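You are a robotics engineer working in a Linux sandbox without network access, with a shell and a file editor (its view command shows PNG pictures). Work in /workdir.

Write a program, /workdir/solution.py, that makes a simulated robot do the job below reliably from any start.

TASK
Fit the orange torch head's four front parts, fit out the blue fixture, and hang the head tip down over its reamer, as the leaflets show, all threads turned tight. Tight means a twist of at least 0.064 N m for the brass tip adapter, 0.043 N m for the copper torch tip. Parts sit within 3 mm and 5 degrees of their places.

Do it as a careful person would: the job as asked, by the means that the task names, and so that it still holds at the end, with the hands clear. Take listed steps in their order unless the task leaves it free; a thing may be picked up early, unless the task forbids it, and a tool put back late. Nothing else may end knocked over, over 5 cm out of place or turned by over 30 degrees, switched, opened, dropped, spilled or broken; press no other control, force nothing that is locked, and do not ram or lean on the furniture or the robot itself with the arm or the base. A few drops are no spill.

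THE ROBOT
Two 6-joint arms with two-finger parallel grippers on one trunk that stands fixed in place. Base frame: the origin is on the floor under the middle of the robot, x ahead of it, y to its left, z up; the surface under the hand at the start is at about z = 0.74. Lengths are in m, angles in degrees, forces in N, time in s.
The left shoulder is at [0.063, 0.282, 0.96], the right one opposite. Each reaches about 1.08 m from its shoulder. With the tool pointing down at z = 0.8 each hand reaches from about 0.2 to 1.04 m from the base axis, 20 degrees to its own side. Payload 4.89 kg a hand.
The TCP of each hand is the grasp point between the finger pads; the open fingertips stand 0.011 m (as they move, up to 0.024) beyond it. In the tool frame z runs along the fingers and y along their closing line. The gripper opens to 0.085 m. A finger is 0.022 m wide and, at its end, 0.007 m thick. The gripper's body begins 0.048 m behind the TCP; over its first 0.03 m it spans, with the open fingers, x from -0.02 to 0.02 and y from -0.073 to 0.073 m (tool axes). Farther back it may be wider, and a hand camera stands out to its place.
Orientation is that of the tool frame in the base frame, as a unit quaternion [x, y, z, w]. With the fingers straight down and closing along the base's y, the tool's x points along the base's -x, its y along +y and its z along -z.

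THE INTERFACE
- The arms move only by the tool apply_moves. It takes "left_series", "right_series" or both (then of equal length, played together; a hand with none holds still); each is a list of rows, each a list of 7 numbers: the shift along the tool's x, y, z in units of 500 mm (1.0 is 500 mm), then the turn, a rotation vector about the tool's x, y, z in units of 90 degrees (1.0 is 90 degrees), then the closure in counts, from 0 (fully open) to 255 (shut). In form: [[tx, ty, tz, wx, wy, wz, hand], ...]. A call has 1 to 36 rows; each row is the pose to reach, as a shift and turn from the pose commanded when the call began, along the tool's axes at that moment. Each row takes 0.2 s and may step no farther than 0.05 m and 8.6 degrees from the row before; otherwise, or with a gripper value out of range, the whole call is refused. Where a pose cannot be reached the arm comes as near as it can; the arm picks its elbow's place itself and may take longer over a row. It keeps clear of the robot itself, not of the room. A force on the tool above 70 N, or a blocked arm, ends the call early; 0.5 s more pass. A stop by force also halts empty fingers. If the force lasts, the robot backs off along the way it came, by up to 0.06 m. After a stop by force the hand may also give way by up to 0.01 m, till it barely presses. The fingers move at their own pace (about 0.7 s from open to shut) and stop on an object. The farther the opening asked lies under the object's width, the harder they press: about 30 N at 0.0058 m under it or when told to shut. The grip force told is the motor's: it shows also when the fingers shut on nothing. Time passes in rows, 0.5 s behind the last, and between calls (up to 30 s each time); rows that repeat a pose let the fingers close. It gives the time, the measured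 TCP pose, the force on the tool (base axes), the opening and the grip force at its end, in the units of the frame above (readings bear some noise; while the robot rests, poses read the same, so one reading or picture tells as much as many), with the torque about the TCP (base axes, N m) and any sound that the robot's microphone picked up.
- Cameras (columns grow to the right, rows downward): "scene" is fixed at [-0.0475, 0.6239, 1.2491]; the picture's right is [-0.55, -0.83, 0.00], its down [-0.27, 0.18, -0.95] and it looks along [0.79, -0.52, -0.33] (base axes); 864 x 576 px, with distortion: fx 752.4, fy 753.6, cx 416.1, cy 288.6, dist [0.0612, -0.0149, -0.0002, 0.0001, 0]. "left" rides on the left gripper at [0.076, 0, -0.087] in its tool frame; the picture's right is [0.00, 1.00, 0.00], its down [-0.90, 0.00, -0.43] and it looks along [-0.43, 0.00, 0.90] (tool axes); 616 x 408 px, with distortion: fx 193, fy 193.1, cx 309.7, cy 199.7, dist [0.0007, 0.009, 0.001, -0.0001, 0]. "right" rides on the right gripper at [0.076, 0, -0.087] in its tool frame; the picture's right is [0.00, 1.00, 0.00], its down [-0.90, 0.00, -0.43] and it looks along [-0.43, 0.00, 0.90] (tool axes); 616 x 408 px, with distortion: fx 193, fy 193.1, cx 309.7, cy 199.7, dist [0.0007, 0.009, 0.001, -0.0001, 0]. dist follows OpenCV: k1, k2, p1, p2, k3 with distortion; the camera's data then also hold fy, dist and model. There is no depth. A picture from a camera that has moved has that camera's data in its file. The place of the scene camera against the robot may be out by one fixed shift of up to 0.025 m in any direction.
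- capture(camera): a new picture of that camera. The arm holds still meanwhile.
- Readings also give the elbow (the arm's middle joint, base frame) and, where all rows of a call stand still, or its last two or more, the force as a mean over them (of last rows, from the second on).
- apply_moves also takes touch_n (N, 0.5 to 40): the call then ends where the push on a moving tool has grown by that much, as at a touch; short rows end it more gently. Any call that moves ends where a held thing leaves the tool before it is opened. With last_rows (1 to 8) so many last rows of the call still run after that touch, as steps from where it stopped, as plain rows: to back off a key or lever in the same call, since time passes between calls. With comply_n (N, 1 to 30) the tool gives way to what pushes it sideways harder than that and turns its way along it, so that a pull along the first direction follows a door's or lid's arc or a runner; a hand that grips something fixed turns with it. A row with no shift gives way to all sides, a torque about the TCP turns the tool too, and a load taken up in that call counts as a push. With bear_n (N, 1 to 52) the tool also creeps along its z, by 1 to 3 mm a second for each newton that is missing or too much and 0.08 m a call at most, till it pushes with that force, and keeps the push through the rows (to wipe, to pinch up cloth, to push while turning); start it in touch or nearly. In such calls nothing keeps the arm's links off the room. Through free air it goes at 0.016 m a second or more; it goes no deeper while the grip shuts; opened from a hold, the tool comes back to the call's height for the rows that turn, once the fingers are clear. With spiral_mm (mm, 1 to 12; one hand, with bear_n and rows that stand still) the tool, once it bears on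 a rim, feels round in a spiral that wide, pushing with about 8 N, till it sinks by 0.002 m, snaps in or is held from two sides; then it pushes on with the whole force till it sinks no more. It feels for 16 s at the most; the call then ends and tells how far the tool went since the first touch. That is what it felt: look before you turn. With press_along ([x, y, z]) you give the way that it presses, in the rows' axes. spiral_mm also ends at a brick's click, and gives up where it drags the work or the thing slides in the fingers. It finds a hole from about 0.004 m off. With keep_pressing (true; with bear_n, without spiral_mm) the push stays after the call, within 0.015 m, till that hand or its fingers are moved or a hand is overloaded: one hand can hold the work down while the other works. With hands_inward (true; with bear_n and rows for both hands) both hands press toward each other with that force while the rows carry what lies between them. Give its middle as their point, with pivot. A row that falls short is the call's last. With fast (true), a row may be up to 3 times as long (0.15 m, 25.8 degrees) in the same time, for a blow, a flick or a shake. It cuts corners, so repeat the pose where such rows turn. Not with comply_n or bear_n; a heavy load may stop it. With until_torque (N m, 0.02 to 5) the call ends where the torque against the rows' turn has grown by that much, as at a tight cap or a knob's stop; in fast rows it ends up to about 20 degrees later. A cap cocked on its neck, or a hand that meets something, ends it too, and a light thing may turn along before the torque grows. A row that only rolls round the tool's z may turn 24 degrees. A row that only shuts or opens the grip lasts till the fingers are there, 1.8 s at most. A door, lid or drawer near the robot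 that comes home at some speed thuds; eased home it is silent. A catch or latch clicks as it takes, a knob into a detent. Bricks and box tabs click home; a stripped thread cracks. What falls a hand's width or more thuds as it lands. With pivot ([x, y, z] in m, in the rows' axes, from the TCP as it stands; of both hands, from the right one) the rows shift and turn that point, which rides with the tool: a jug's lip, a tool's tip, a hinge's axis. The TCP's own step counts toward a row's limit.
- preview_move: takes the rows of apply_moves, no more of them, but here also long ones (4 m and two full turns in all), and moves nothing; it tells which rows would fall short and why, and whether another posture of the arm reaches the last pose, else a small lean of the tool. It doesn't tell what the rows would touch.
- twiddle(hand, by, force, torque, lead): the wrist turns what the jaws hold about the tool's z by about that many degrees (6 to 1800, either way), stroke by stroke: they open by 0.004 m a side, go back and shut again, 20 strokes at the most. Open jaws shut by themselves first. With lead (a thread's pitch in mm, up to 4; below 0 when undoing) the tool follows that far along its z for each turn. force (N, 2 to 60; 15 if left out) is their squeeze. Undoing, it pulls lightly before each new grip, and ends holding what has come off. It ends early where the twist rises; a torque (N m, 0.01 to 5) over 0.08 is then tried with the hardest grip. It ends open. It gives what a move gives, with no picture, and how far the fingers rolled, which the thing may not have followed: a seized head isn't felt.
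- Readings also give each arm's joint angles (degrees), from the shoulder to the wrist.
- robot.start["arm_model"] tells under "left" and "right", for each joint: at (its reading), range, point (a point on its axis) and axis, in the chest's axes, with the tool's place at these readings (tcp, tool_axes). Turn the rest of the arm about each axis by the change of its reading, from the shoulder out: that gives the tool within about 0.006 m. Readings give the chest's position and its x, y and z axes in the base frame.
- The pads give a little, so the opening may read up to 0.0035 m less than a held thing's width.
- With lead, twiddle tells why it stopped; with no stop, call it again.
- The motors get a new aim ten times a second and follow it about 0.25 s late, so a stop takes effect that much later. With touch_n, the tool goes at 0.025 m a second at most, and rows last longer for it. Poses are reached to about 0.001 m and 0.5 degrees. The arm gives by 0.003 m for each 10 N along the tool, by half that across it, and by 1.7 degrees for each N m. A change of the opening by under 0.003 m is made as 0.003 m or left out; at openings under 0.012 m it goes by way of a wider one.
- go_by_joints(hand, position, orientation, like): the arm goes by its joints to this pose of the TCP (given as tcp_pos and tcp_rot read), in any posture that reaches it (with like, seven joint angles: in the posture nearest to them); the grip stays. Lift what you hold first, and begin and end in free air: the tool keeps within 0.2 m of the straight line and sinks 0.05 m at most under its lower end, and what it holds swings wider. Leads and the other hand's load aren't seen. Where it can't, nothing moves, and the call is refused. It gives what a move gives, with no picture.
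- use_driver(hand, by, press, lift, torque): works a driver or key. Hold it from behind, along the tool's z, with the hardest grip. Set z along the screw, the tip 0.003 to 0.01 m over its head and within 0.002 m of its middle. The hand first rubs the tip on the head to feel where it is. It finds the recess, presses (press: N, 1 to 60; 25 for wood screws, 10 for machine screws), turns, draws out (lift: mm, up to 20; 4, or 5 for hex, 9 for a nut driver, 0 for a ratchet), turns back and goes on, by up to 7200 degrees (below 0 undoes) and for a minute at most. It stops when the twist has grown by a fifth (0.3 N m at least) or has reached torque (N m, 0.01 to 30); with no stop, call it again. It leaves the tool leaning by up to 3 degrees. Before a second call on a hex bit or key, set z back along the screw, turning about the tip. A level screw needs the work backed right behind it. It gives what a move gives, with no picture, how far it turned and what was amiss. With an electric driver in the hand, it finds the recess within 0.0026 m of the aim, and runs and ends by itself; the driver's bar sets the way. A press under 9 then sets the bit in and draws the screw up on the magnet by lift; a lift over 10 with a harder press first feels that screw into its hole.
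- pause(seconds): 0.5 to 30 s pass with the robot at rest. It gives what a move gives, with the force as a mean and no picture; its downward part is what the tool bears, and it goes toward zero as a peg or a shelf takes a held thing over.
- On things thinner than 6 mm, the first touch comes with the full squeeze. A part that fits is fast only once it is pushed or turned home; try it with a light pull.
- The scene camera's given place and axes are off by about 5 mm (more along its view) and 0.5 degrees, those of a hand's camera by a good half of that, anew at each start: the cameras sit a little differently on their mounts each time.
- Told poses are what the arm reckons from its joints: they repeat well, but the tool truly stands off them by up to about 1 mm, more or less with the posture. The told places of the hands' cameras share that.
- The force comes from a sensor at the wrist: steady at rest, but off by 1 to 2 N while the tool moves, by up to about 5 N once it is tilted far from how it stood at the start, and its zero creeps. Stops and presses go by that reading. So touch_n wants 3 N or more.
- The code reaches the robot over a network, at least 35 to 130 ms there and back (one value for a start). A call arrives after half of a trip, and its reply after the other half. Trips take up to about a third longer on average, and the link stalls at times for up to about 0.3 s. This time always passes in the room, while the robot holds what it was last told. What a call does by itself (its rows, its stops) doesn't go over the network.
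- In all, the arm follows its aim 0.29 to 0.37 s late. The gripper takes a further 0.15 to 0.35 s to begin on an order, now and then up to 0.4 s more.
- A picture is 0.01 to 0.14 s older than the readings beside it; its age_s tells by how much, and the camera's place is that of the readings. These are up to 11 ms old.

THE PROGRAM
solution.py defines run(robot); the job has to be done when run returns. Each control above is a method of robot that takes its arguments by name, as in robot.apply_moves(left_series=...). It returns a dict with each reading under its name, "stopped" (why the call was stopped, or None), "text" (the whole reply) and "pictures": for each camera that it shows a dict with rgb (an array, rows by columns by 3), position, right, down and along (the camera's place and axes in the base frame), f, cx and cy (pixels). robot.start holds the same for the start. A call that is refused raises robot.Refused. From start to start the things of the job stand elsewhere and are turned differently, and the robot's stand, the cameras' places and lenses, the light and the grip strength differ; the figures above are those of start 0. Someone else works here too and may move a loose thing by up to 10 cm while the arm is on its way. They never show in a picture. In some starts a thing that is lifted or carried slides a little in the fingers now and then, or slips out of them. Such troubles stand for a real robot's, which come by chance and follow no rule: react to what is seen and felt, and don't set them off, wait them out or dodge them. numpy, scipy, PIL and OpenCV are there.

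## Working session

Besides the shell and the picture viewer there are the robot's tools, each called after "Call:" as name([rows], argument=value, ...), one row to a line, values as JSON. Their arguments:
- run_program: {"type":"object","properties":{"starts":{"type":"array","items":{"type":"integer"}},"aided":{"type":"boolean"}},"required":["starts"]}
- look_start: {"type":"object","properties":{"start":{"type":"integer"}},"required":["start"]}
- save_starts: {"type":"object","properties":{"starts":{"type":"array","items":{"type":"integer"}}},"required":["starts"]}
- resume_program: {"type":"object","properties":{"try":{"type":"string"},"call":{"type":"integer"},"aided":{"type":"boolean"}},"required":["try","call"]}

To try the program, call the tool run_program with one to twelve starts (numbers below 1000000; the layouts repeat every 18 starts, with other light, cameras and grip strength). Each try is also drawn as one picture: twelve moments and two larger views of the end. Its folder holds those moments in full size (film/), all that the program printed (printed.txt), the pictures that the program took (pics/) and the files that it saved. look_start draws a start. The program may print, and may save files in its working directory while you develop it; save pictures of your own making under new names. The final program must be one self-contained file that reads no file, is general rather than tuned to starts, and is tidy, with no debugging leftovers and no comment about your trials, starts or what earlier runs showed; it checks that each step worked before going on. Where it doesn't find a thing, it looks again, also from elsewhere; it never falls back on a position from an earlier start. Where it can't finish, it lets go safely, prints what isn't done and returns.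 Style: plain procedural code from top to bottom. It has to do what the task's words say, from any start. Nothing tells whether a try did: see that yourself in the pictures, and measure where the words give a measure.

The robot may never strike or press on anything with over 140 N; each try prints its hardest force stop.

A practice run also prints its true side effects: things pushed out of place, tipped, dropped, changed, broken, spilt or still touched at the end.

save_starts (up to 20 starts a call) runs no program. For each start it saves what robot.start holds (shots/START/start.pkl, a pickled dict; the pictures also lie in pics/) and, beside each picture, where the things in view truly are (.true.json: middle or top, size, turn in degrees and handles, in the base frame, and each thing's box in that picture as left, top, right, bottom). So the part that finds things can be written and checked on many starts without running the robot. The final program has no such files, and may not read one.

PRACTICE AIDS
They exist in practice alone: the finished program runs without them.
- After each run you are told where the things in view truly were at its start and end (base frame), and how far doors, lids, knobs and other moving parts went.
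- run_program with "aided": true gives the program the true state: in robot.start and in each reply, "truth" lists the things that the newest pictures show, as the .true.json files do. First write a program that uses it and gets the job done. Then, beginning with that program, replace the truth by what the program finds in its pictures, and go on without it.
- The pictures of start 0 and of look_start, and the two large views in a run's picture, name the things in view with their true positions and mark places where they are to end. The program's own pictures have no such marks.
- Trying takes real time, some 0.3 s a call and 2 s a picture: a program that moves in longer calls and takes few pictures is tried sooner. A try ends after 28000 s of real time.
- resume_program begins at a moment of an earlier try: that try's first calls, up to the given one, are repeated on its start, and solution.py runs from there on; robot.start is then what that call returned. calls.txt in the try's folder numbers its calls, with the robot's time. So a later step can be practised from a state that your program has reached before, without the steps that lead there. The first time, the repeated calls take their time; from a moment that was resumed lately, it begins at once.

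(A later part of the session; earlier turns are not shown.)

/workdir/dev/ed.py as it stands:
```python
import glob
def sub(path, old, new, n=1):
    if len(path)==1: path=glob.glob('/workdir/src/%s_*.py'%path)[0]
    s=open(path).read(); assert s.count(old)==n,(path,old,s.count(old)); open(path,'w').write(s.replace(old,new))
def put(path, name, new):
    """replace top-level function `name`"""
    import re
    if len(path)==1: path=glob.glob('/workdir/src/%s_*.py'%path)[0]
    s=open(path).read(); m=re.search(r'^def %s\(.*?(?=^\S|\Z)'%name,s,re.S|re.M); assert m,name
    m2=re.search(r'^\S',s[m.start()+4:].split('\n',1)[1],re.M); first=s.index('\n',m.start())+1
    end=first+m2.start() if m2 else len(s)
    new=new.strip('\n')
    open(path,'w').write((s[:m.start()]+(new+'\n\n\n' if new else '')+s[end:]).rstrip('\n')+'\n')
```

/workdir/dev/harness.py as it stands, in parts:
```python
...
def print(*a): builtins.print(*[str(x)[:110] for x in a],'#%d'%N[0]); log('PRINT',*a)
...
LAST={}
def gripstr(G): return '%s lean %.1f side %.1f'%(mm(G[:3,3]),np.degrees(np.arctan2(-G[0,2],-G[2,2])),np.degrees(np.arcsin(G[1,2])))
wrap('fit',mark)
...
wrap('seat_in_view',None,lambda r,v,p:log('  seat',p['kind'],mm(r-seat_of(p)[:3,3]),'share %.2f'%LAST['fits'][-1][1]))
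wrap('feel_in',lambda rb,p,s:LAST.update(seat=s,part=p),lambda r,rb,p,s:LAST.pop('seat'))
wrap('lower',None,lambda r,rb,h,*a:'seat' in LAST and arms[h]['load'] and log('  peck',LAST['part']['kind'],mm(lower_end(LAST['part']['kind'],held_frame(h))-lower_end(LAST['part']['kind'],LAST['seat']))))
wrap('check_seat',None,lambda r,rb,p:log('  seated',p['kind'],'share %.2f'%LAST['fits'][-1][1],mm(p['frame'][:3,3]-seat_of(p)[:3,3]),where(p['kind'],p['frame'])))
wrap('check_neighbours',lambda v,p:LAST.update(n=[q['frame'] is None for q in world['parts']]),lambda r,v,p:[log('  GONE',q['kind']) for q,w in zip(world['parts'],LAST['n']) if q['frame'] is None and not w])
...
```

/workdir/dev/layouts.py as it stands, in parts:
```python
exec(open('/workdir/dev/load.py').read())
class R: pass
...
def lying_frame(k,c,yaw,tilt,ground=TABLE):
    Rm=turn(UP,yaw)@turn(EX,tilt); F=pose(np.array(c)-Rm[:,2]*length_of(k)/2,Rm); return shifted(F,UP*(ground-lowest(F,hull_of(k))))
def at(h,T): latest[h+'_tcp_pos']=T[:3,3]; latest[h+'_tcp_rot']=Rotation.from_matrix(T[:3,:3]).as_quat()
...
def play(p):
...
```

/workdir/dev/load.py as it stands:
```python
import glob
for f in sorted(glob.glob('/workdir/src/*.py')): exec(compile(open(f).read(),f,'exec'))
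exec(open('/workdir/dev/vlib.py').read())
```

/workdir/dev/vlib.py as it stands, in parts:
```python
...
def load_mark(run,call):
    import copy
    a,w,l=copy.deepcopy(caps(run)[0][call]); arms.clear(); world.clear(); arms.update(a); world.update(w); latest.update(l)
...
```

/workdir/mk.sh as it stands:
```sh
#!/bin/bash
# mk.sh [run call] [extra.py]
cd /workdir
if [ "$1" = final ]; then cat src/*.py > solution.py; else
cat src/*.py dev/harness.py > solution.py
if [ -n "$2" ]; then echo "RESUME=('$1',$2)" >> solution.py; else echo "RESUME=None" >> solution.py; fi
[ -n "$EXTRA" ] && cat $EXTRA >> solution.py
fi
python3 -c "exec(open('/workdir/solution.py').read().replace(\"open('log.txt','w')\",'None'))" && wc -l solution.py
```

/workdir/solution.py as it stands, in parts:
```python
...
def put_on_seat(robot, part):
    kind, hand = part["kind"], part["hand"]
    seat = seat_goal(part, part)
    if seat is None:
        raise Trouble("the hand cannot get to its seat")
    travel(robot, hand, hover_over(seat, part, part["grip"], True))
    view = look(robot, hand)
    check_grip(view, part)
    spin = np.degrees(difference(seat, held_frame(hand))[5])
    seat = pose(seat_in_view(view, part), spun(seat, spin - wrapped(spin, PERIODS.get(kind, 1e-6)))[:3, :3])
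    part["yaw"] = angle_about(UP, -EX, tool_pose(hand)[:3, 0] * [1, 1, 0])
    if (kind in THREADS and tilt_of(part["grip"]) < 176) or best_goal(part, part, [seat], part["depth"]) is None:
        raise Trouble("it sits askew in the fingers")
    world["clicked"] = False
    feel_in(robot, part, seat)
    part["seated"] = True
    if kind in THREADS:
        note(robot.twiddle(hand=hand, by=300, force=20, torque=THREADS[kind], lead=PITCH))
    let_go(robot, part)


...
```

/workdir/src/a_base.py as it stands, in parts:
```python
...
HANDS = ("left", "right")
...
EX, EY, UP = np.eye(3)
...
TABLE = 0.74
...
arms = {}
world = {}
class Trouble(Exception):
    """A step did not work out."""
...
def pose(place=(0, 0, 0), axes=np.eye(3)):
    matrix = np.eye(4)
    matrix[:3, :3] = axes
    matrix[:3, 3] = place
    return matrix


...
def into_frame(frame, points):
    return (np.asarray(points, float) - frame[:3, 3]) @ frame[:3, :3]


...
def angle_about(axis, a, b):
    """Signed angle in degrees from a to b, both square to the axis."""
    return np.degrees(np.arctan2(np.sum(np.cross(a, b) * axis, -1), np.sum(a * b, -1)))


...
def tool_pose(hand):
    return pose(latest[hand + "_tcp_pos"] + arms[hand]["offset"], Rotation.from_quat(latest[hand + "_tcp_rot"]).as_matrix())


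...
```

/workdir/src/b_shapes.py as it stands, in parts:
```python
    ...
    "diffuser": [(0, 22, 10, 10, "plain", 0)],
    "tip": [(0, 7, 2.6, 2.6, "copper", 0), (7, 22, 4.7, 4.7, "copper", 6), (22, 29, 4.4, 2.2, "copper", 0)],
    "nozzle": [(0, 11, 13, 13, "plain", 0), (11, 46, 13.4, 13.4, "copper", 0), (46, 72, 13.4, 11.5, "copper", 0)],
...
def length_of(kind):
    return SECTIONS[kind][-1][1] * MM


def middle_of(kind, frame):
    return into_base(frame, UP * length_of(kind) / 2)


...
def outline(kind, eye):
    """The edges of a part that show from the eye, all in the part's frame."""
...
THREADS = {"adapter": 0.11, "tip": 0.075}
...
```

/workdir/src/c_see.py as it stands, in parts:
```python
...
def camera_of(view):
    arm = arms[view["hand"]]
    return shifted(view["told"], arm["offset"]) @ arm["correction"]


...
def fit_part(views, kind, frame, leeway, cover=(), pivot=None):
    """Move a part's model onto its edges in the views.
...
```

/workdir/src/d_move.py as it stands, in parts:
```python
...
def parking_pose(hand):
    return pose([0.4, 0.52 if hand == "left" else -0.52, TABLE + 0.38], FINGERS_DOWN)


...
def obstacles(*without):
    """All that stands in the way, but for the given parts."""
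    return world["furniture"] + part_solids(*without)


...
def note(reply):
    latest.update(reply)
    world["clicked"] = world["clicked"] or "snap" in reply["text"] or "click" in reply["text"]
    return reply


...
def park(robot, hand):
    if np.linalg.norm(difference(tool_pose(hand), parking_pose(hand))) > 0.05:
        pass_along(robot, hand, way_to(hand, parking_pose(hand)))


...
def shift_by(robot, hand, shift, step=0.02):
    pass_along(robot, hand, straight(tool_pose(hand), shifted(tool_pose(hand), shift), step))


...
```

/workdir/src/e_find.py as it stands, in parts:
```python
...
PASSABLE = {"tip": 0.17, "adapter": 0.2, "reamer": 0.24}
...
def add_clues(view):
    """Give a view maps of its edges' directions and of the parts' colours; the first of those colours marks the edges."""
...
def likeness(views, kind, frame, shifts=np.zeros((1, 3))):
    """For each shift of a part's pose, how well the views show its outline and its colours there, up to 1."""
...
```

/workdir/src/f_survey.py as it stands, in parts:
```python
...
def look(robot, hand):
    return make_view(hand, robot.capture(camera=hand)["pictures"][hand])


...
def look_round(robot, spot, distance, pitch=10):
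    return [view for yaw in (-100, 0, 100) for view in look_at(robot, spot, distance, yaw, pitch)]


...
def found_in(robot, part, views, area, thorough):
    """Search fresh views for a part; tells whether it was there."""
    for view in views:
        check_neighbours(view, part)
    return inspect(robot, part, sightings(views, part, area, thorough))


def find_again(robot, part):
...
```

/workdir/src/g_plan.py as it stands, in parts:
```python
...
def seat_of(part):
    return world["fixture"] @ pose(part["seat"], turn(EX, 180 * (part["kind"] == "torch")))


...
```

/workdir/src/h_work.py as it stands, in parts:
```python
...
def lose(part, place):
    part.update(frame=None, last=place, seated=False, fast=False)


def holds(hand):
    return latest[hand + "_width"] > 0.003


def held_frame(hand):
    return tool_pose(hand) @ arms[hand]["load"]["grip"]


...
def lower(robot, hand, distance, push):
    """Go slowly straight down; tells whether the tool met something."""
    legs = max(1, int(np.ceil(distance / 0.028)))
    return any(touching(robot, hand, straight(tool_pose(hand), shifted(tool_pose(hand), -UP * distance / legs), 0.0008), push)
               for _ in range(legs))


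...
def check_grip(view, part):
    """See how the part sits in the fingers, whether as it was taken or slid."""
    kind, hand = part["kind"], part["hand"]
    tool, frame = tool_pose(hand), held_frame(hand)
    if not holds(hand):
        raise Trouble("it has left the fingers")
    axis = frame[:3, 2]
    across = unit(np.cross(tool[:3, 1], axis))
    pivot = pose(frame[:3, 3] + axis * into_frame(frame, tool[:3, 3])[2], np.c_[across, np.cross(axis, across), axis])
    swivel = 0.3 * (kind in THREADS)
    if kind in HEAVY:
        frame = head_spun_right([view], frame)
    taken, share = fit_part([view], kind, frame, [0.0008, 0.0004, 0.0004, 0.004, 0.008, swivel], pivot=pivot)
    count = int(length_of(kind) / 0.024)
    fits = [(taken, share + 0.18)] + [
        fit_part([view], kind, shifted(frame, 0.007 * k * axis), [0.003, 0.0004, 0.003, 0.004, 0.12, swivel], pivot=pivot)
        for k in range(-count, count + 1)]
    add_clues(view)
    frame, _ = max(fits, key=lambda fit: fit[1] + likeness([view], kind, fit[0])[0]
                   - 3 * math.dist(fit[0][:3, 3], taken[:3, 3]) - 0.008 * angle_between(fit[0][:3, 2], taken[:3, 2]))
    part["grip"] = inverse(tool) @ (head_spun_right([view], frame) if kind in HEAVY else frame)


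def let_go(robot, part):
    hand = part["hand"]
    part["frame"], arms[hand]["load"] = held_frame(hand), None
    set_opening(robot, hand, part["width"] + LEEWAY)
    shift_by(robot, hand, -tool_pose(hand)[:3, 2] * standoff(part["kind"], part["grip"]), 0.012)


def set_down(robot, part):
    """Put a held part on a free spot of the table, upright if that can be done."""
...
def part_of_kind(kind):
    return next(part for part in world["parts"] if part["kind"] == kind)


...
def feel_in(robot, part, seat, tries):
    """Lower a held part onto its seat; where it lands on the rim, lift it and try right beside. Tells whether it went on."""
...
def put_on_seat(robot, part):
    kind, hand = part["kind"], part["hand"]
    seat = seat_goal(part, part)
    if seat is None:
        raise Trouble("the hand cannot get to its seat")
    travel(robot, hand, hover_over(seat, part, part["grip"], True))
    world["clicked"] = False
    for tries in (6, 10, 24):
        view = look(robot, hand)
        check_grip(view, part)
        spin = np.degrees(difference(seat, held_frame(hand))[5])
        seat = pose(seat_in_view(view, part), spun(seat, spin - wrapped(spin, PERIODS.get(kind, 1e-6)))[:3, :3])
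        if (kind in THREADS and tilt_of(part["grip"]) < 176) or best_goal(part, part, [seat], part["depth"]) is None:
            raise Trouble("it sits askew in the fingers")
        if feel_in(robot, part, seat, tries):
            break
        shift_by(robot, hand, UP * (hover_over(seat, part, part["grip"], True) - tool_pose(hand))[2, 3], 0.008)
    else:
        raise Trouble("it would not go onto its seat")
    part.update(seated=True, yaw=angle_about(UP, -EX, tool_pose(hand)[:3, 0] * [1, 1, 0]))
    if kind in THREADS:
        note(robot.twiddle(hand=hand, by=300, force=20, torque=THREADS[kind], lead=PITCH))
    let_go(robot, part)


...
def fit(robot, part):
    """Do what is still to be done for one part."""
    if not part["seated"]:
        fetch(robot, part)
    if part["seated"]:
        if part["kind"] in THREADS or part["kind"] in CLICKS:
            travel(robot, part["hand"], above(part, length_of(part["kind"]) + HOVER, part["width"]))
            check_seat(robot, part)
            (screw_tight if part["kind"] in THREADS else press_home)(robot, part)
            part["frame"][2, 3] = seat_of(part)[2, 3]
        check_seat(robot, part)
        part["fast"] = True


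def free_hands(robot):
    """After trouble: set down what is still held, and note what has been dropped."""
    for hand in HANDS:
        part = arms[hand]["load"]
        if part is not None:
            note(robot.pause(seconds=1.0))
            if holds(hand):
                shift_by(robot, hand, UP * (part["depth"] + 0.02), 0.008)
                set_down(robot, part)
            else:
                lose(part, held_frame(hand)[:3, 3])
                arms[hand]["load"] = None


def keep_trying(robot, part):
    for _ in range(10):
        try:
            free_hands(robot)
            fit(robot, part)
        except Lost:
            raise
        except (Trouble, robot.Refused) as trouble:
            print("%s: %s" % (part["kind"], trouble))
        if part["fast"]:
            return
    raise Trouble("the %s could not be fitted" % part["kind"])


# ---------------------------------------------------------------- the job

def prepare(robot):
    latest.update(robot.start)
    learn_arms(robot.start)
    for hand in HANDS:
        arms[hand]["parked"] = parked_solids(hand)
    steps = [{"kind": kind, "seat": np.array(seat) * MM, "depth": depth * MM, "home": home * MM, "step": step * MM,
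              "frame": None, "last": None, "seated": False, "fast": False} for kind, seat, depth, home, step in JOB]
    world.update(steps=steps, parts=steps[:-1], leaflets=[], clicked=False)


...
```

```bash
cd /workdir && cat > /tmp/e.py <<'E'
import sys; sys.path.insert(0,'/workdir/dev')
from ed import *
sub('b','(0, 7, 2.6, 2.6, "copper", 0), (7, 22, 4.7, 4.7, "copper", 6), (22, 29, 4.4, 2.2, "copper", 0)','(0, 7, 2.7, 2.7, "copper", 0), (7, 22.2, 4.7, 4.7, "copper", 6), (22.2, 29, 4.3, 2.3, "copper", 0)')
sub('e','''    for view in views:
        eye = into_frame(frame, camera_of(view)[:3, 3])
        edges = outline(kind, eye)
        total''','''    for view in views:
        add_clues(view)
        eye = into_frame(frame, camera_of(view)[:3, 3])
        edges = outline(kind, eye)
        total''')
sub('h','''    add_clues(view)
''','')
sub('h','''        if feel_in(robot, part, seat, tries):
''','''        part["yaw"] = angle_about(UP, -EX, tool_pose(hand)[:3, 0] * [1, 1, 0])
        if feel_in(robot, part, seat, tries):
''')
sub('h','''    part.update(seated=True, yaw=angle_about(UP, -EX, tool_pose(hand)[:3, 0] * [1, 1, 0]))
''','''    part["seated"] = True
''')
sub('h','''        part["yaw"] = angle_about(UP, -EX, tool_pose(hand)[:3, 0] * [1, 1, 0])
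''','')
sub('h','''    world["clicked"] = False
    for tries''','''    part["yaw"] = angle_about(UP, -EX, tool_pose(hand)[:3, 0] * [1, 1, 0])
    world["clicked"] = False
    for tries''')
put('h','check_seat','''
def seen_on_seat(view, part):
    """Tell whether a picture shows a part on its seat, and if so note where exactly."""
    kind = part["kind"]
    frame, share = fit_part([view], kind, part["frame"], [0.001, 0.001, 0.0005, 0.01, 0.01, 0.3 * (kind in THREADS)], obstacles(part))
    seen = share > 0.38 and likeness([view], kind, frame)[0] > 0.8 * PASSABLE.get(kind, 0.3)
    if seen:
        part["frame"] = frame
    return seen


def check_seat(robot, part):
    """Look, if need be from several sides, whether a part sits on its seat."""
    middle = middle_of(part["kind"], part["frame"])
    if not (seen_on_seat(look(robot, part["hand"]), part)
            or any(seen_on_seat(view, part) for view in look_round(robot, middle, 0.13 + 0.5 * length_of(part["kind"])))):
        lose(part, middle)
        raise Trouble("it is not on its seat")
''')
sub('h','''            part["frame"][2, 3] = seat_of(part)[2, 3]
''','''        part["frame"][2, 3] = min(part["frame"][2, 3], seat_of(part)[2, 3])
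''')
put('h','free_hands','''
def free_hands(robot):
    """After trouble: set down what is still held, and note where something has been dropped."""
    for hand in HANDS:
        part = arms[hand]["load"]
        if part is not None:
            note(robot.pause(seconds=1.0))
            if holds(hand):
                shift_by(robot, hand, UP * (part["depth"] + 0.02), 0.008)
                set_down(robot, part)
                continue
            frame, seat, arms[hand]["load"] = held_frame(hand), seat_of(part)[:3, 3], None
            lose(part, middle_of(part["kind"], frame))
            if math.dist(frame[:2, 3], seat[:2]) < 0.006:
                part.update(frame=pose(seat + UP * part["home"] / 2, frame[:3, :3]), seated=True)


def put_straight_down(robot):
    """Leave what a hand still holds on whatever is below it."""
    for hand in HANDS:
        if arms[hand]["load"] is not None:
            lower(robot, hand, tool_pose(hand)[2, 3] - TABLE, 4)
            let_go(robot, arms[hand]["load"])


def park_both(robot):
    for hand in HANDS:
        park(robot, hand)
''')
sub('h','''"frame": None, "last": None, "seated"''','''"frame": None, "last": None, "yaw": 0, "seated"''')
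sub('h','''    try:
        free_hands(robot)
        for hand in HANDS:
            park(robot, hand)
    except (Trouble, robot.Refused) as trouble:
        print("The hands could not be cleared:", trouble)
''','''    for clear in (free_hands, put_straight_down, park_both):
        try:
            clear(robot)
        except (Trouble, robot.Refused) as trouble:
            print("While clearing the hands:", trouble)
''')
sub('/workdir/dev/harness.py',"lambda rb,p,s:LAST.update(seat=s,part=p),lambda r,rb,p,s:LAST.pop('seat')","lambda rb,p,s,n:LAST.update(seat=s,part=p),lambda r,rb,p,s,n:LAST.pop('seat')")
sub('/workdir/dev/harness.py',"np.arcsin(G[1,2])","np.arcsin(np.clip(G[1,2],-1,1))")
E
python3 /tmp/e.py; ./mk.sh; cat > /tmp/t.py <<'E'
exec(open('/workdir/dev/layouts.py').read())
load_mark('017_start2',334); p=part_of_kind('flask'); p['frame']=lying_frame('flask',[.9554,-.0975,.759],73,90); print(p['frame'][:3,2])
for h in HANDS: at(h,parking_pose(h))
t=time.time(); print(play(p),time.time()-t)
E
OMP_NUM_THREADS=1 python3 /tmp/t.py; (OMP_NUM_THREADS=1 python3 dev/layouts.py 1 2 4 5 6 &  OMP_NUM_THREADS=1 python3 dev/layouts.py 7 8 12 13 15; wait)
```

```text
1927 solution.py
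[ 0.9563 -0.2924  0.    ]
 R lay90 c10 L stand-60 c4 R c1 5.6673853397369385
1 ([0.675 0.135]): | head L55 c7 | torch L-75 c9
7 ([0.625 0.135]): | reamer R stand-45 c11 L c0 | torch L-75 c8
8 ([0.425 0.185]): | head L38 c2 | torch L-75 c8
2 ([0.725 0.035]): | tip L layEND c11 L stand45 c8 L c1 | reamer L lay120 c23 R stand-45 c8 L c1 | flask R stand20 c2 R c1 | torch L-75 c9
4 ([0.575 0.135]): | head L45 c3 | adapte L stand45 c8 L c1 | torch L-75 c8
12 ([0.775 0.135]): | adapte R stand-30 c6 L c1 | reamer L lay90 c11 L stand60 c9 L c1 | torch L-75 c9
5 ([0.675 0.085]): | head L45 c5 | tip L stand-30 c10 L c0 | torch L-75 c9
13 ([0.675 0.235]): | head L lay90 c12 L45 c4 | torch L-75 c8
6 ([0.625 0.235]): | head L55 c10 | nozzle L stand20 c1 L c0 | torch L-75 c8
15 ([0.625 0.035]): | tip L lay-90 c14 L stand-45 c8 L c0 | torch L-75 c9
```

Call:
run_program(starts=[1,4,5,6,8,12,13,15], aided=true)

```text
start 1: the program ran to its end; ended at 2648 s after 1641 calls; force stops 0; side effects: none; picture: runs/018_start1/film.png
truly, at the start (base frame, m): reamer middle [0.73, 0.275, 0.763], turned -90.0 degrees; head rest middle [0.578, -0.268, 0.8], turned -155.0 degrees; small oil flask middle [0.665, -0.278, 0.786], turned 146.0 degrees; yellow spatter cup middle [0.641, -0.518, 0.757], turned 178.0 degrees; silver reserve nozzle middle [0.803, -0.125, 0.776], turned 89.0 degrees; silver reserve nozzle middle [0.628, -0.393, 0.776], turned -90.0 degrees; silver reserve nozzle middle [0.508, -0.266, 0.776], turned 64.0 degrees; orange torch head middle [0.616, 0.334, 0.766], turned 161.0 degrees; brass spray cup middle [0.529, -0.148, 0.753], turned -155.0 degrees; brass tip adapter middle [0.531, 0.171, 0.756], turned 11.0 degrees; white gas diffuser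 middle [0.526, 0.331, 0.751], turned 173.0 degrees; copper torch tip middle [0.73, 0.325, 0.766], turned -90.0 degrees; copper torch nozzle middle [0.597, 0.385, 0.776], turned 89.0 degrees; torch head leaflet middle [0.95, 0.252, 0.873], turned -71.0 degrees; fixture leaflet middle [0.993, -0.226, 0.873], turned -92.0 degrees
truly, at the end (base frame, m): reamer middle [0.7, 0.015, 0.832], turned -105.0 degrees; head rest middle [0.7, 0.014, 0.87], turned -125.0 degrees; small oil flask middle [0.722, -0.15, 0.802], turned 162.0 degrees; yellow spatter cup middle [0.632, -0.151, 0.773], turned -90.0 degrees; silver reserve nozzle middle [0.803, -0.125, 0.776], turned 89.0 degrees; silver reserve nozzle middle [0.615, 0.045, 0.792], turned -59.0 degrees; silver reserve nozzle middle [0.499, 0.002, 0.776], turned -55.0 degrees; orange torch head middle [0.675, 0.135, 0.853], turned -152.0 degrees; brass spray cup middle [0.7, -0.062, 0.823], turned -110.0 degrees; copper torch tip middle [0.675, 0.135, 0.982], turned -107.0 degrees; copper torch nozzle middle [0.675, 0.135, 0.964], turned 101.0 degrees
head: the hand cannot get to its seat #54
spatter cup: it is no longer where it was #248
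reserve: stopped in row 7 (right hand): the held thing left the tool; the commanded pose is now the measured o #304
reserve: it is no longer where it was #331
reserve: it would not go onto its seat #531
reserve: it would not go onto its seat #722
reserve: it would not go onto its seat #908
reserve: it would not go onto its seat #1085
reserve: it would not go onto its seat #1270
reserve: it would not go onto its seat #1442
reserve: it would not go onto its seat #1632
Stopped: the reserve could not be fitted #1632
Not done: reserve, reserve, torch #1641

start 4: the program ran to its end; ended at 1304 s after 580 calls; force stops 0; side effects: none; picture: runs/018_start4/film.png
truly, at the start (base frame, m): reamer middle [0.736, 0.17, 0.759], turned 121.0 degrees; head rest middle [0.692, -0.02, 0.8], turned -121.0 degrees; small oil flask middle [0.443, -0.07, 0.786], turned 172.0 degrees; yellow spatter cup middle [0.469, -0.304, 0.757], turned 91.0 degrees; silver reserve nozzle middle [0.615, -0.382, 0.776], turned 2.0 degrees; silver reserve nozzle middle [0.565, -0.348, 0.776], turned 2.0 degrees; silver reserve nozzle middle [0.698, -0.29, 0.776], turned -133.0 degrees; orange torch head middle [0.478, 0.287, 0.766], turned 39.0 degrees; brass spray cup middle [0.474, -0.224, 0.753], turned -166.0 degrees; brass tip adapter middle [0.443, 0.328, 0.746], turned 105.0 degrees; white gas diffuser middle [0.424, 0.025, 0.751], turned -92.0 degrees; copper torch tip middle [0.63, 0.325, 0.766], turned -90.0 degrees; copper torch nozzle middle [0.724, 0.229, 0.776], turned 54.0 degrees; fixture leaflet middle [0.864, -0.34, 0.873], turned -94.0 degrees; torch head leaflet middle [0.876, 0.341, 0.873], turned -92.0 degrees
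truly, at the end (base frame, m): reamer middle [0.6, 0.015, 0.832], turned 92.0 degrees; head rest middle [0.599, 0.015, 0.87], turned -155.0 degrees; small oil flask middle [0.622, -0.15, 0.802], turned 141.0 degrees; yellow spatter cup middle [0.532, -0.151, 0.773], turned 90.0 degrees; silver reserve nozzle middle [0.515, 0.044, 0.792], turned 38.0 degrees; silver reserve nozzle middle [0.516, -0.069, 0.792], turned 48.0 degrees; silver reserve nozzle middle [0.515, -0.013, 0.792], turned -88.0 degrees; orange torch head middle [0.599, 0.015, 1.005], turned -75.0 degrees; brass spray cup middle [0.6, -0.062, 0.823], turned -136.0 degrees; copper torch nozzle middle [0.599, 0.015, 0.894], turned 96.0 degrees
reamer: it would not go onto its seat #368
reserve: stopped in row 5 (right hand): the held thing left the tool; the commanded pose is now the measured o #476
All done. #580

start 5: the program ran to its end; ended at 939 s after 342 calls; force stops 0; side effects: none; picture: runs/018_start5/film.png
truly, at the start (base frame, m): reamer middle [0.73, 0.225, 0.763], turned -90.0 degrees; head rest middle [0.548, -0.102, 0.8], turned 35.0 degrees; small oil flask middle [0.686, -0.555, 0.786], turned 0.0 degrees; yellow spatter cup middle [0.614, -0.377, 0.757], turned 56.0 degrees; silver reserve nozzle middle [0.546, -0.272, 0.776], turned -107.0 degrees; silver reserve nozzle middle [0.534, 0.028, 0.776], turned -137.0 degrees; silver reserve nozzle middle [0.745, -0.371, 0.776], turned -21.0 degrees; orange torch head middle [0.642, 0.298, 0.766], turned 159.0 degrees; brass spray cup middle [0.485, -0.266, 0.753], turned 26.0 degrees; brass tip adapter middle [0.627, 0.38, 0.756], turned -159.0 degrees; white gas diffuser middle [0.58, 0.278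, 0.751], turned 174.0 degrees; copper torch tip middle [0.738, 0.309, 0.754], turned 72.0 degrees; copper torch nozzle middle [0.57, 0.095, 0.776], turned -72.0 degrees; fixture leaflet middle [0.976, -0.263, 0.873], turned -86.0 degrees
truly, at the end (base frame, m): reamer middle [0.7, -0.035, 0.832], turned -120.0 degrees; head rest middle [0.7, -0.035, 0.87], turned 5.0 degrees; small oil flask middle [0.722, -0.199, 0.802], turned -1.0 degrees; yellow spatter cup middle [0.632, -0.202, 0.773], turned -90.0 degrees; silver reserve nozzle middle [0.614, -0.119, 0.792], turned -62.0 degrees; silver reserve nozzle middle [0.614, -0.005, 0.792], turned -166.0 degrees; silver reserve nozzle middle [0.615, -0.062, 0.792], turned 24.0 degrees; orange torch head middle [0.7, -0.036, 1.005], turned 152.0 degrees; brass spray cup middle [0.7, -0.112, 0.823], turned 70.0 degrees; copper torch nozzle middle [0.7, -0.036, 0.894], turned -18.0 degrees
All done. #342

start 6: the program ran to its end; ended at 1010 s after 368 calls; force stops 0; side effects: none; picture: runs/018_start6/film.png
truly, at the start (base frame, m): reamer middle [0.68, 0.375, 0.763], turned -90.0 degrees; head rest middle [0.77, -0.041, 0.8], turned 96.0 degrees; small oil flask middle [0.536, -0.171, 0.786], turned -40.0 degrees; yellow spatter cup middle [0.612, -0.348, 0.757], turned -170.0 degrees; silver reserve nozzle middle [0.465, 0.263, 0.776], turned 100.0 degrees; silver reserve nozzle middle [0.534, -0.239, 0.776], turned 170.0 degrees; silver reserve nozzle middle [0.501, -0.059, 0.776], turned -176.0 degrees; orange torch head middle [0.598, 0.427, 0.766], turned -178.0 degrees; brass spray cup middle [0.499, 0.142, 0.753], turned -26.0 degrees; brass tip adapter middle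 [0.561, 0.412, 0.756], turned 164.0 degrees; white gas diffuser middle [0.769, 0.544, 0.751], turned 122.0 degrees; copper torch tip middle [0.666, 0.464, 0.754], turned -25.0 degrees; copper torch nozzle middle [0.763, 0.234, 0.776], turned -38.0 degrees
truly, at the end (base frame, m): reamer middle [0.65, 0.115, 0.832], turned -105.0 degrees; head rest middle [0.65, 0.115, 0.87], turned 111.0 degrees; small oil flask middle [0.672, -0.05, 0.802], turned -70.0 degrees; yellow spatter cup middle [0.583, -0.052, 0.773], turned 90.0 degrees; silver reserve nozzle middle [0.565, 0.145, 0.792], turned 86.0 degrees; silver reserve nozzle middle [0.565, 0.088, 0.792], turned -146.0 degrees; silver reserve nozzle middle [0.565, 0.031, 0.792], turned 139.0 degrees; orange torch head middle [0.651, 0.116, 1.005], turned -163.0 degrees; brass spray cup middle [0.65, 0.038, 0.823], turned 22.0 degrees; copper torch nozzle middle [0.651, 0.116, 0.894], turned -82.0 degrees
All done. #368

start 8: the program ran to its end; ended at 1041 s after 412 calls; force stops 0; side effects: none; picture: runs/018_start8/film.png
truly, at the start (base frame, m): reamer middle [0.48, 0.325, 0.763], turned -90.0 degrees; head rest middle [0.449, -0.222, 0.8], turned -116.0 degrees; small oil flask middle [0.221, -0.083, 0.786], turned 167.0 degrees; yellow spatter cup middle [0.363, -0.316, 0.757], turned -88.0 degrees; silver reserve nozzle middle [0.331, -0.2, 0.776], turned 47.0 degrees; silver reserve nozzle middle [0.533, -0.434, 0.776], turned -116.0 degrees; silver reserve nozzle middle [0.522, -0.275, 0.776], turned -115.0 degrees; orange torch head middle [0.444, 0.266, 0.837], turned 84.0 degrees; brass spray cup middle [0.582, -0.237, 0.753], turned -88.0 degrees; brass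 tip adapter middle [0.518, 0.122, 0.756], turned 63.0 degrees; white gas diffuser middle [0.364, 0.507, 0.751], turned 142.0 degrees; copper torch tip middle [0.48, 0.375, 0.766], turned -90.0 degrees; copper torch nozzle middle [0.54, 0.266, 0.776], turned 119.0 degrees; fixture leaflet middle [0.736, -0.228, 0.873], turned -92.0 degrees; torch head leaflet middle [0.718, 0.346, 0.873], turned -98.0 degrees
truly, at the end (base frame, m): reamer middle [0.45, 0.065, 0.832], turned -120.0 degrees; head rest middle [0.45, 0.065, 0.87], turned -71.0 degrees; small oil flask middle [0.471, -0.1, 0.802], turned -164.0 degrees; yellow spatter cup middle [0.382, -0.102, 0.773], turned -90.0 degrees; silver reserve nozzle middle [0.365, -0.019, 0.792], turned 92.0 degrees; silver reserve nozzle middle [0.365, 0.096, 0.792], turned -85.0 degrees; silver reserve nozzle middle [0.365, 0.037, 0.792], turned -70.0 degrees; orange torch head middle [0.45, 0.065, 1.005], turned 62.0 degrees; brass spray cup middle [0.45, -0.012, 0.823], turned -43.0 degrees; copper torch nozzle middle [0.45, 0.065, 0.894], turned 91.0 degrees
adapter: it is no longer where it was #60
spray cup: the fingers did not close on it #235
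All done. #412

start 12: the program ran to its end; ended at 1289 s after 433 calls; force stops 0; side effects: none; picture: runs/018_start12/film.png
truly, at the start (base frame, m): reamer middle [0.821, 0.227, 0.752], turned 24.0 degrees; head rest middle [0.568, -0.106, 0.8], turned -55.0 degrees; small oil flask middle [0.828, -0.344, 0.786], turned 178.0 degrees; yellow spatter cup middle [0.617, -0.428, 0.757], turned 172.0 degrees; silver reserve nozzle middle [0.756, -0.294, 0.776], turned 147.0 degrees; silver reserve nozzle middle [0.666, -0.018, 0.776], turned 146.0 degrees; silver reserve nozzle middle [0.577, -0.234, 0.776], turned 54.0 degrees; orange torch head middle [0.775, 0.135, 0.853], turned -90.0 degrees; brass spray cup middle [0.698, -0.426, 0.753], turned -70.0 degrees; brass tip adapter middle [0.96, 0.05, 0.756], turned 154.0 degrees; white gas diffuser middle [0.891, 0.216, 0.751], turned 105.0 degrees; copper torch tip middle [0.809, 0.36, 0.754], turned 18.0 degrees; copper torch nozzle middle [0.608, 0.188, 0.776], turned 166.0 degrees
truly, at the end (base frame, m): 
spray cup: stopped in row 5 (right hand): the held thing left the tool; the commanded pose is now the measured #249
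spray cup: the fingers did not close on it #272
spray cup: the fingers did not close on it #294
spray cup: the fingers did not close on it #313
spray cup: the fingers did not close on it #332
spray cup: the fingers did not close on it #352
spray cup: the fingers did not close on it #374
spray cup: the fingers did not close on it #393
spray cup: the fingers did not close on it #413
spray cup: the fingers did not close on it #432
Stopped: the spray cup could not be fitted #432
Not done: spray cup, flask, spatter cup, reserve, reserve, reserve, torch #433

start 13: the program ran to its end; ended at 972 s after 363 calls; force stops 0; side effects: none; picture: runs/018_start13/film.png
truly, at the start (base frame, m): reamer middle [0.731, 0.375, 0.763], turned -92.0 degrees; head rest middle [0.642, -0.176, 0.8], turned -29.0 degrees; small oil flask middle [0.778, -0.31, 0.786], turned -88.0 degrees; yellow spatter cup middle [0.749, -0.148, 0.757], turned -138.0 degrees; silver reserve nozzle middle [0.473, -0.187, 0.776], turned 12.0 degrees; silver reserve nozzle middle [0.487, -0.056, 0.776], turned -50.0 degrees; silver reserve nozzle middle [0.817, -0.248, 0.776], turned 129.0 degrees; orange torch head middle [0.533, 0.443, 0.766], turned 170.0 degrees; brass spray cup middle [0.621, -0.378, 0.753], turned -64.0 degrees; brass tip adapter middle [0.616, 0.296, 0.756], turned 85.0 degrees; white gas diffuser middle [0.499, 0.153, 0.751], turned -137.0 degrees; copper torch tip middle [0.73, 0.425, 0.766], turned -90.0 degrees; copper torch nozzle middle [0.493, 0.443, 0.776], turned 65.0 degrees; fixture leaflet middle [0.949, -0.2, 0.873], turned -90.0 degrees
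truly, at the end (base frame, m): reamer middle [0.7, 0.115, 0.832], turned -107.0 degrees; head rest middle [0.7, 0.115, 0.87], turned -13.0 degrees; small oil flask middle [0.722, -0.05, 0.802], turned -73.0 degrees; yellow spatter cup middle [0.632, -0.052, 0.773], turned -90.0 degrees; silver reserve nozzle middle [0.615, 0.088, 0.792], turned 58.0 degrees; silver reserve nozzle middle [0.614, 0.145, 0.792], turned -65.0 degrees; silver reserve nozzle middle [0.616, 0.031, 0.792], turned 174.0 degrees; orange torch head middle [0.7, 0.115, 1.005], turned 152.0 degrees; brass spray cup middle [0.7, 0.038, 0.823], turned -20.0 degrees; copper torch nozzle middle [0.7, 0.115, 0.894], turned 130.0 degrees
All done. #363

start 15: the program ran to its end; ended at 1187 s after 475 calls; force stops 0; side effects: none; picture: runs/018_start15/film.png
truly, at the start (base frame, m): reamer middle [0.583, 0.15, 0.759], turned 66.0 degrees; head rest middle [0.739, -0.245, 0.8], turned -6.0 degrees; small oil flask middle [0.465, -0.375, 0.786], turned -37.0 degrees; yellow spatter cup middle [0.483, -0.265, 0.757], turned 126.0 degrees; silver reserve nozzle middle [0.666, -0.431, 0.776], turned 20.0 degrees; silver reserve nozzle middle [0.731, -0.496, 0.776], turned 64.0 degrees; silver reserve nozzle middle [0.555, -0.505, 0.776], turned -33.0 degrees; orange torch head middle [0.625, 0.035, 0.853], turned -90.0 degrees; brass spray cup middle [0.744, -0.17, 0.753], turned -153.0 degrees; brass tip adapter middle [0.496, 0.076, 0.756], turned 136.0 degrees; white gas diffuser middle [0.635, 0.215, 0.751], turned -98.0 degrees; copper torch tip middle [0.711, 0.235, 0.745], turned -75.0 degrees; copper torch nozzle middle [0.647, 0.308, 0.776], turned 17.0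 degrees; torch head leaflet middle [0.881, 0.205, 0.873], turned -89.0 degrees
truly, at the end (base frame, m): reamer middle [0.65, -0.084, 0.832], turned 36.0 degrees; head rest middle [0.65, -0.085, 0.87], turned 7.0 degrees; small oil flask middle [0.671, -0.25, 0.802], turned -37.0 degrees; yellow spatter cup middle [0.582, -0.252, 0.773], turned 90.0 degrees; silver reserve nozzle middle [0.565, -0.112, 0.792], turned 63.0 degrees; silver reserve nozzle middle [0.565, -0.055, 0.792], turned 94.0 degrees; silver reserve nozzle middle [0.565, -0.169, 0.792], turned 13.0 degrees; orange torch head middle [0.65, -0.085, 1.005], turned -42.0 degrees; brass spray cup middle [0.65, -0.162, 0.823], turned -108.0 degrees; copper torch nozzle middle [0.65, -0.085, 0.894], turned -167.0 degrees
adapter: it sits askew in the fingers #121
tip: it is no longer where it was #180
tip: it is no longer where it was #206
rest: stopped in row 5 (right hand): the held thing left the tool; the commanded pose is now the measured one #307
All done. #475
```

```bash
cd /workdir; python3 dev/brief.py '018*' | cut -c1-1700
```

```text
== 018_start1: insp head | head#47 seat l c7 55° slid16/16° inERR[0.4, 4.6, 5.4] <head: the hand cannot get to its seat> slid6/11° !!out of reach#62 | head#62 !!out of reach#63 slid8/-1° inERR[-2.8, 0.8, 1.7] z3 | adapt#77 tw776 tw0 | diffu#102 p2 snap | tip#127 tw784 tw9 | nozzl#150 snap | reame#174 | rest#187 | spray#202 snap | flask#229 | spatt#246 pre0.23[2.6, 26.6, -0.1] <spatter cup: it is no longer where it was> | spatt#248 insp spatt p2 | reser#277 | reser#294 <reserve: the held thing left the tool> | reser#305 insp reser[4.5, 8.0, -0.5] stand r c7 -75° pre0.18[3.4, 8.0, -0.5] <reserve: it is no longer where it was> | reser#331 insp reser[4.0, 7.1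, -0.8] stand r c8 -75° pre0.23[4.9, 7.2, -0.8] slid2/3° | reser#362 p6 z22 p10 z22 p24 z22 <reserve: it would not go onto its seat> | reser#539 p6 z22 p10 z22 p24 z23 <reserve: it would not go onto its seat> | reser#730 slid6/-6° inERR[-2.3, -2.8, 6.0] p6 z28 inERR[-1.8, -2.4, 6.2] p10 z29 inERR[-2.2, -2.1, 6.0] p24 z32 <reserve: it would not go onto its seat> inERR[-3.0, 2.8, 9.7] | reser#916 p6 z22 p10 z22 p24 z22 <reserve: it would not go onto its seat> | reser#1093 p6 z22 p10 z22 p24 z22 <reserve: it would not go onto its seat> | reser#1278 p6 z22 p10 z22 p24 z21 <reserve: it would not go onto its seat> | reser#1450 p6 z22 p10 z22 p24 z22 <reserve: it would not go onto its seat> <Stopped: the reserve could not be fitted> <Not done: reserve, reserve, torch> <END real 3265>
== 018_start12: <SLOW sightings 18> insp reame insp tip | adapt#53 stand r c6 -30° | adapt#66 tw774 tw1 | diffu#91 inERR[1.3, 1.7, -2.8] p6 z30 slid3/0° inERR[1.6, 2.0, -3.4] p4 snap | tip#149 seat l c4 -0° tw764 tw1 | nozzl#173 snap | reame#199 stand l c14 -75° | reame#213 | rest#226 | spray#241 <spray cup: the held thing left the tool> | spray#250 insp spray lay r c27 180° <SLOW choose_grasp 14> <spray cup: the fingers did not close on it> | spray#272 insp spray lay r c28 180° <SLOW choose_grasp 13> <spray cup: the fingers did not close on it> | spray#294 insp spray lay r c27 180° <SLOW choose_grasp 14> <spray cup: the fingers did not close on it> | spray#313 insp spray lay r c27 180° <SLOW choose_grasp 13> <spray cup: the fingers did not close on it> | spray#332 insp spray lay r c27 180° <SLOW choose_grasp 12> <spray cup: the fingers did not close on it> | spray#352 insp spray lay r c27 180° <SLOW choose_grasp 11> <spray cup: the fingers did not close on it> | spray#374 insp spray lay r c27 180°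 <SLOW choose_grasp 13> <spray cup: the fingers did not close on it> | spray#393 insp spray lay r c28 180° <SLOW choose_grasp 12> <spray cup: the fingers did not close on it> | spray#413 insp spray lay r c27 180° <SLOW choose_grasp 10> <spray cup: the fingers did not close on it> <Stopped: the spray cup could not be fitted> <Not done: spray cup, flask, spatter cup, reserve, reserve, reserve, to> <END real 1507>
== 018_start13: insp head insp reser | head#54 lay l c13 90° | head#68 seat l c4 45° | adapt#85 tw773 tw0 | diffu#110 snap | tip#134 tw792 tw1 | nozzl#163 snap | reame#188 p6 z14 | rest#220 | spray#234 snap | flask#262 | spatt#276 p2 | reser#296 seated0.53 | reser#311 | reser#328 | torch#344 <All done.> <END real 1190>
== 018_start15: insp tip | adapt#47 slid10/2° inERR[-2.0, 0.4, 3.3] p6 p10 slid4/4° <adapter: it sits askew in the fingers> | adapt#129 tw770 tw0 | diffu#155 snap | tip#178 stand l c21 60° pre0.11[0.9, 0.0, -0.3] <tip: it is no longer where it was> | tip#180 insp tip stand l c19 60° pre0.13[1.0, 0.0, -0.2] !!out of reach#199 !!out of reach#201 !!out of reach#202 | tip#204 pre0.00[-37.9, -11.2, 9.5] <tip: it is no longer where it was> | tip#206 insp tip stand r c8 60° pre0.23[0.6, 0.6, -0.3] !!out of reach#229 !!out of reach#231 !!out of reach#232 | tip#234 tw776 tw0 | nozzl#259 snap | reame#284 | rest#300 <rest: the held thing left the tool> | rest#308 <GONE spray cup> insp rest insp spray | spray#347 snap | flask#368 | spatt#382 p2 | reser#401 | reser#418 pre0.34[-0.0, 0.0, 0.5] | reser#435 z6 | torch#452 <All done.> <END real 1394>
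== 018_start4: <SLOW sightings 20> insp head insp reame insp adapt NO | head#53 | adapt#68 insp adapt stand l c8 45° | adapt#112 tw763 tw0 | diffu#136 snap | tip#160 tw769 tw15 | nozzl#187 snap | reame#209 p6 z15 p10 z15 p24 z15 <reamer: it would not go onto its seat> | reame#376 | rest#389 | spray#406 snap | flask#426 | spatt#444 p2 | reser#469 <reserve: the held thing left the tool> | reser#477 insp reser | reser#503 | reser#519 p6 z20 | torch#560 <All done.> <END real 1527>
== 018_start5: insp head insp tip | head#53 seat l c5 45° | adapt#70 tw778 tw0 | diffu#97 snap | tip#121 stand l c10 -20° | tip#133 tw783 tw1 | nozzl#163 snap | reame#185 | rest#200 | spray#215 snap | flask#238 | spatt#253 p2 | reser#271 | reser#288 | reser#306 | torch#320 <All done.> <END real 1192>
== 018_start6: insp head insp tip | head#53 seat l c10 55° p3 | adapt#74 tw772 tw0 | diffu#100 p4 snap | tip#134 seated0.50 tw771 tw0 seated0.54 | nozzl#158 stand l c1 20° | nozzl#171 snap | reame#195 | rest#208 | spray#225 snap | flask#247 | spatt#263 inERR[2.8, 0.8, 0.3] p6 | reser#298 | reser#314 | reser#332 pre0.34[1.6, -0.0, 0.1] | torch#347 <All done.> <END real 1198>
== 018_start8: | head#41 | adapt#57 pre0.15[-0.2, 1.3, 0.5] <adapter: it is no longer where it was> | adapt#60 insp adapt seat l c4 -0° pre0.11[0.3, 0.8, 0.2] tw765 tw0 | diffu#96 p2 snap | tip#120 tw784 tw1 | nozzl#146 snap | reame#171 p6 z13 | rest#210 | spray#226 <spray cup: the fingers did not close on it> | spray#235 insp spray snap | flask#270 p4 | spatt#301 p3 | reser#328 p5 | reser#358 | reser#373 | torch#390 <All done.> <END real 1222>
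```

```bash
cd /workdir && sed -n '/MARK head 47/,/MARK adapter/p' runs/018_start1/log.txt | cut -c1-330; echo; sed -n '/MARK tip 180/,/MARK tip 204/p' runs/018_start15/log.txt | tail -16 | cut -c1-330
```

```text
MARK head 47 real 194
  grasp head seat left cost 7.1 room 0.02 [50.8  0.  43.3] lean 55.0 side 0.0
   #48 t123  l n9 [0.6182, 0.3544, 0.8394] F[-2.4, -1.3, 0.6] w72.5 g0 
   #49 capture left
  pregrasp head like 0.57 moved [0.3 0.3 0.2] [616.  335.7 766.3] tilt 92.0 az 82 ERR [0.  1.7 0.3] true tilt 92
   #50 t124  l n3 [0.6168, 0.3427, 0.8236] F[-1.9, -0.3, 0.2] w72.5 g0 
   #51 t128 {'touch_n': 6} l n16 [0.612, 0.3059, 0.7732] F[-1.6, 0.4, -0.6] w72.5 g0 
   #52 t130  l n1 [0.6119, 0.3058, 0.7731] F[-1.6, 0.4, 0.0] w54.9 g37 
   #53 t132  l n6 [0.6124, 0.3054, 0.808] F[-1.8, -0.6, -5.3] w54.9 g37 
   #54 capture left
  inhand head [51.4  0.  42.7] lean 55.2 side 0.0 -> [57.   0.2 26.8] lean 71.4 side -0.1 shares 0.20 0.49 [616.4 335.6 790.4] tilt 108.1 az 82 ERR [0.4 4.6 5.4] true tilt 111
PRINT head: the hand cannot get to its seat
   #55 t134 pause{'seconds': 1.0} l n0 [0.6124, 0.3054, 0.808] F[-1.4, -0.7, -5.0] w54.9 g35 
   #56 t136  l n5 [0.612, 0.3056, 0.8396] F[-1.9, -1.2, -5.5] w54.9 g37 
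   #57 t143  l n30 [0.4931, 0.0022, 0.8331] F[-0.4, 0.1, -7.2] w54.9 g37 
   #58 capture left
  inhand head [57.   0.2 26.8] lean 71.4 side -0.1 -> [59.8  1.  20.3] lean 82.3 side -0.2 shares 0.31 0.63 [510.8  -3.2 865.2] tilt 10.8 az -19 ERR [-0.2  0.8  0.2] true tilt 11
   #59 t146 {'touch_n': 5} l n9 [0.4884, 0.0035, 0.8077] F[-0.5, 0.8, -8.2] w54.9 g37 
   #60 t148 {'touch_n': 3} l n15 [0.4888, 0.0034, 0.8029] F[0.1, 0.3, -6.4] w54.9 g37 stopped in row 9 (left hand): TOUCH
   #61 t150  l n1 [0.4888, 0.0035, 0.8031] F[0.0, 0.6, -1.5] w64.4 g0 
   #62 t151  l n7 [0.441, 0.0199, 0.8102] F[-0.4, 0.5, -2.2] w64.4 g0 left hand out of reach, approached as far as the arm can: row 5 (row 5: joint 4 at its end (1 is at the shoulder); short by 0.008 m and 0.0 degrees)
MARK head 62 real 239
  grasp head seat left cost 2.6 room 0.02 [46.8  0.  67.6] lean 38.0 side 0.0
   #63 t153  l n23 [0.4411, 0.0201, 0.8111] F[-0.6, 1.1, -2.2] w72.5 g0 left hand out of reach, approached as far as the arm can: row 1 (row 1: the arm would meet the robot's body; short by 0.035 m and 0.0 degrees)
   #64 capture left
  pregrasp head like 0.37 moved [0.1 0.2 0.5] [500.6   0.6 837.5] tilt 0.1 az -110 ERR [-1.4  1.6  0.5] true tilt 0
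   #65 t156  l n10 [0.4999, 0.005, 0.8233] F[-0.8, -0.8, -0.2] w72.5 g0 
   #66 t157 {'touch_n': 6} l n1 [0.4997, 0.0051, 0.8221] F[-1.3, -0.5, -0.3] w72.5 g0 
   #67 t159  l n1 [0.4997, 0.0053, 0.8229] F[0.3, -1.3, 3.1] w50.7 g36 
   #68 t160  l n6 [0.5001, 0.0053, 0.8572] F[-1.9, -0.5, -5.4] w50.7 g37 
   #69 capture left
  inhand head [46.9 -0.  67.9] lean 37.9 side 0.0 -> [39.3  0.  71.8] lean 36.7 side 0.0 shares 0.20 0.57 [502.4  -5.7 873.4] tilt 0.9 az 119 ERR [-0.6  2.3  2.4] true tilt 0
   #70 t166  l n17 [0.6616, 0.136, 0.8778] F[-0.2, 0.7, -6.0] w50.7 g37 
   #71 capture left
  inhand head [39.3  0.  71.8] lean 36.7 side 0.0 -> [39.2  0.6 72. ] lean 36.7 side -0.1 shares 0.68 0.72 [673.2 135.8 893.7] tilt 0.3 az 98 ERR [-2.8  0.8  1.7] true tilt 1
  fixture left 1 share 0.76 [674.5 135.8 740. ] yaw -0.04 
  seat head [ 0.1  0.5 -0. ] share 0.25
   #72 t168  l n3 [0.6631, 0.1363, 0.8534] F[-0.1, 0.9, -6.4] w50.7 g37 
   #73 t168 {'touch_n': 8} l n1 [0.6632, 0.1357, 0.8543] F[0.3, 0.6, -6.8] w50.7 g37 
   #74 t173 {'touch_n': 3.5} l n28 [0.6635, 0.1357, 0.8397] F[-1.8, 1.0, -5.4] w50.7 g37 stopped in row 21 (left hand): TOUCH
  peck head [0.6 0.  2.6]
   #75 t174  l n1 [0.6635, 0.1357, 0.8397] F[-0.1, 0.6, -2.0] w64.7 g0 
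   #76 t176  l n7 [0.6143, 0.1378, 0.9052] F[-0.2, 0.1, -2.0] w64.7 g0 
   #77 capture left
  seated head share 0.73 [0.1 0.2 1.2] [675.  135.7 854.2] tilt 0.3 az 18 ERR [0.  0.7 1.2] true tilt 0
MARK adapter 77 real 275

  grasp tip stand left cost 19.3 room 0.02 [ 9.6  0.  32.4] lean 60.0 side -0.0
   #193 t464  l n20 [0.7452, 0.2418, 0.8109] F[-0.7, 0.3, 0.5] w30.4 g0 
   #194 capture left
  pregrasp tip like 0.13 moved [ 0.5 -0.2  0. ] [712.  235.  744.8] tilt 90.0 az 11 ERR [ 1.   0.  -0.2] true tilt 90
   #195 t465  l n3 [0.7361, 0.2398, 0.7935] F[-0.7, 0.4, 0.5] w30.4 g0 
   #196 t468 {'touch_n': 6} l n8 [0.722, 0.237, 0.768] F[-0.5, -0.5, 0.7] w30.4 g0 
   #197 t469  l n1 [0.722, 0.237, 0.768] F[-0.5, -0.6, 0.6] w10.7 g25 
   #198 t471  l n6 [0.722, 0.2369, 0.8026] F[-0.7, 0.1, -1.4] w10.7 g25 
   #199 t478  l n31 [0.4288, 0.0127, 0.8174] F[-0.1, 2.3, -4.5] w10.7 g25 left hand out of reach, approached as far as the arm can: row 31 (row 31: the arm would meet the robot's body; short by 0.022 m and 0.0 degrees)
   #200 capture left
  inhand tip [ 9.8  0.  32.4] lean 60.0 side -0.0 -> [10.3  0.3 33. ] lean 60.0 side -0.0 shares 0.58 0.74 [450.9   5.  806.5] tilt 0.1 az 158 ERR [-0.1  1.   0.5] true tilt 4
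   #201 t479 {'touch_n': 5} l n16 [0.4289, 0.0127, 0.8173] F[0.1, 2.1, -4.5] w10.7 g25 left hand out of reach, approached as far as the arm can: row 2 (row 2: the arm would meet the robot's body; short by 0.005 m and 0.0 degrees)
   #202 t481 {'touch_n': 3} l n16 [0.4291, 0.0126, 0.8163] F[0.2, 2.0, -4.1] w10.7 g24 left hand out of reach, approached as far as the arm can: row 5 (row 5: the arm would meet the robot's body; short by 0.004 m and 0.0 degrees)
   #203 t482  l n1 [0.4291, 0.0126, 0.8164] F[0.0, 1.9, -4.1] w21.6 g0 
   #204 t484  l n5 [0.3881, 0.0275, 0.8414] F[0.3, 1.9, -4.9] w21.6 g0 
MARK tip 204 real 591
```

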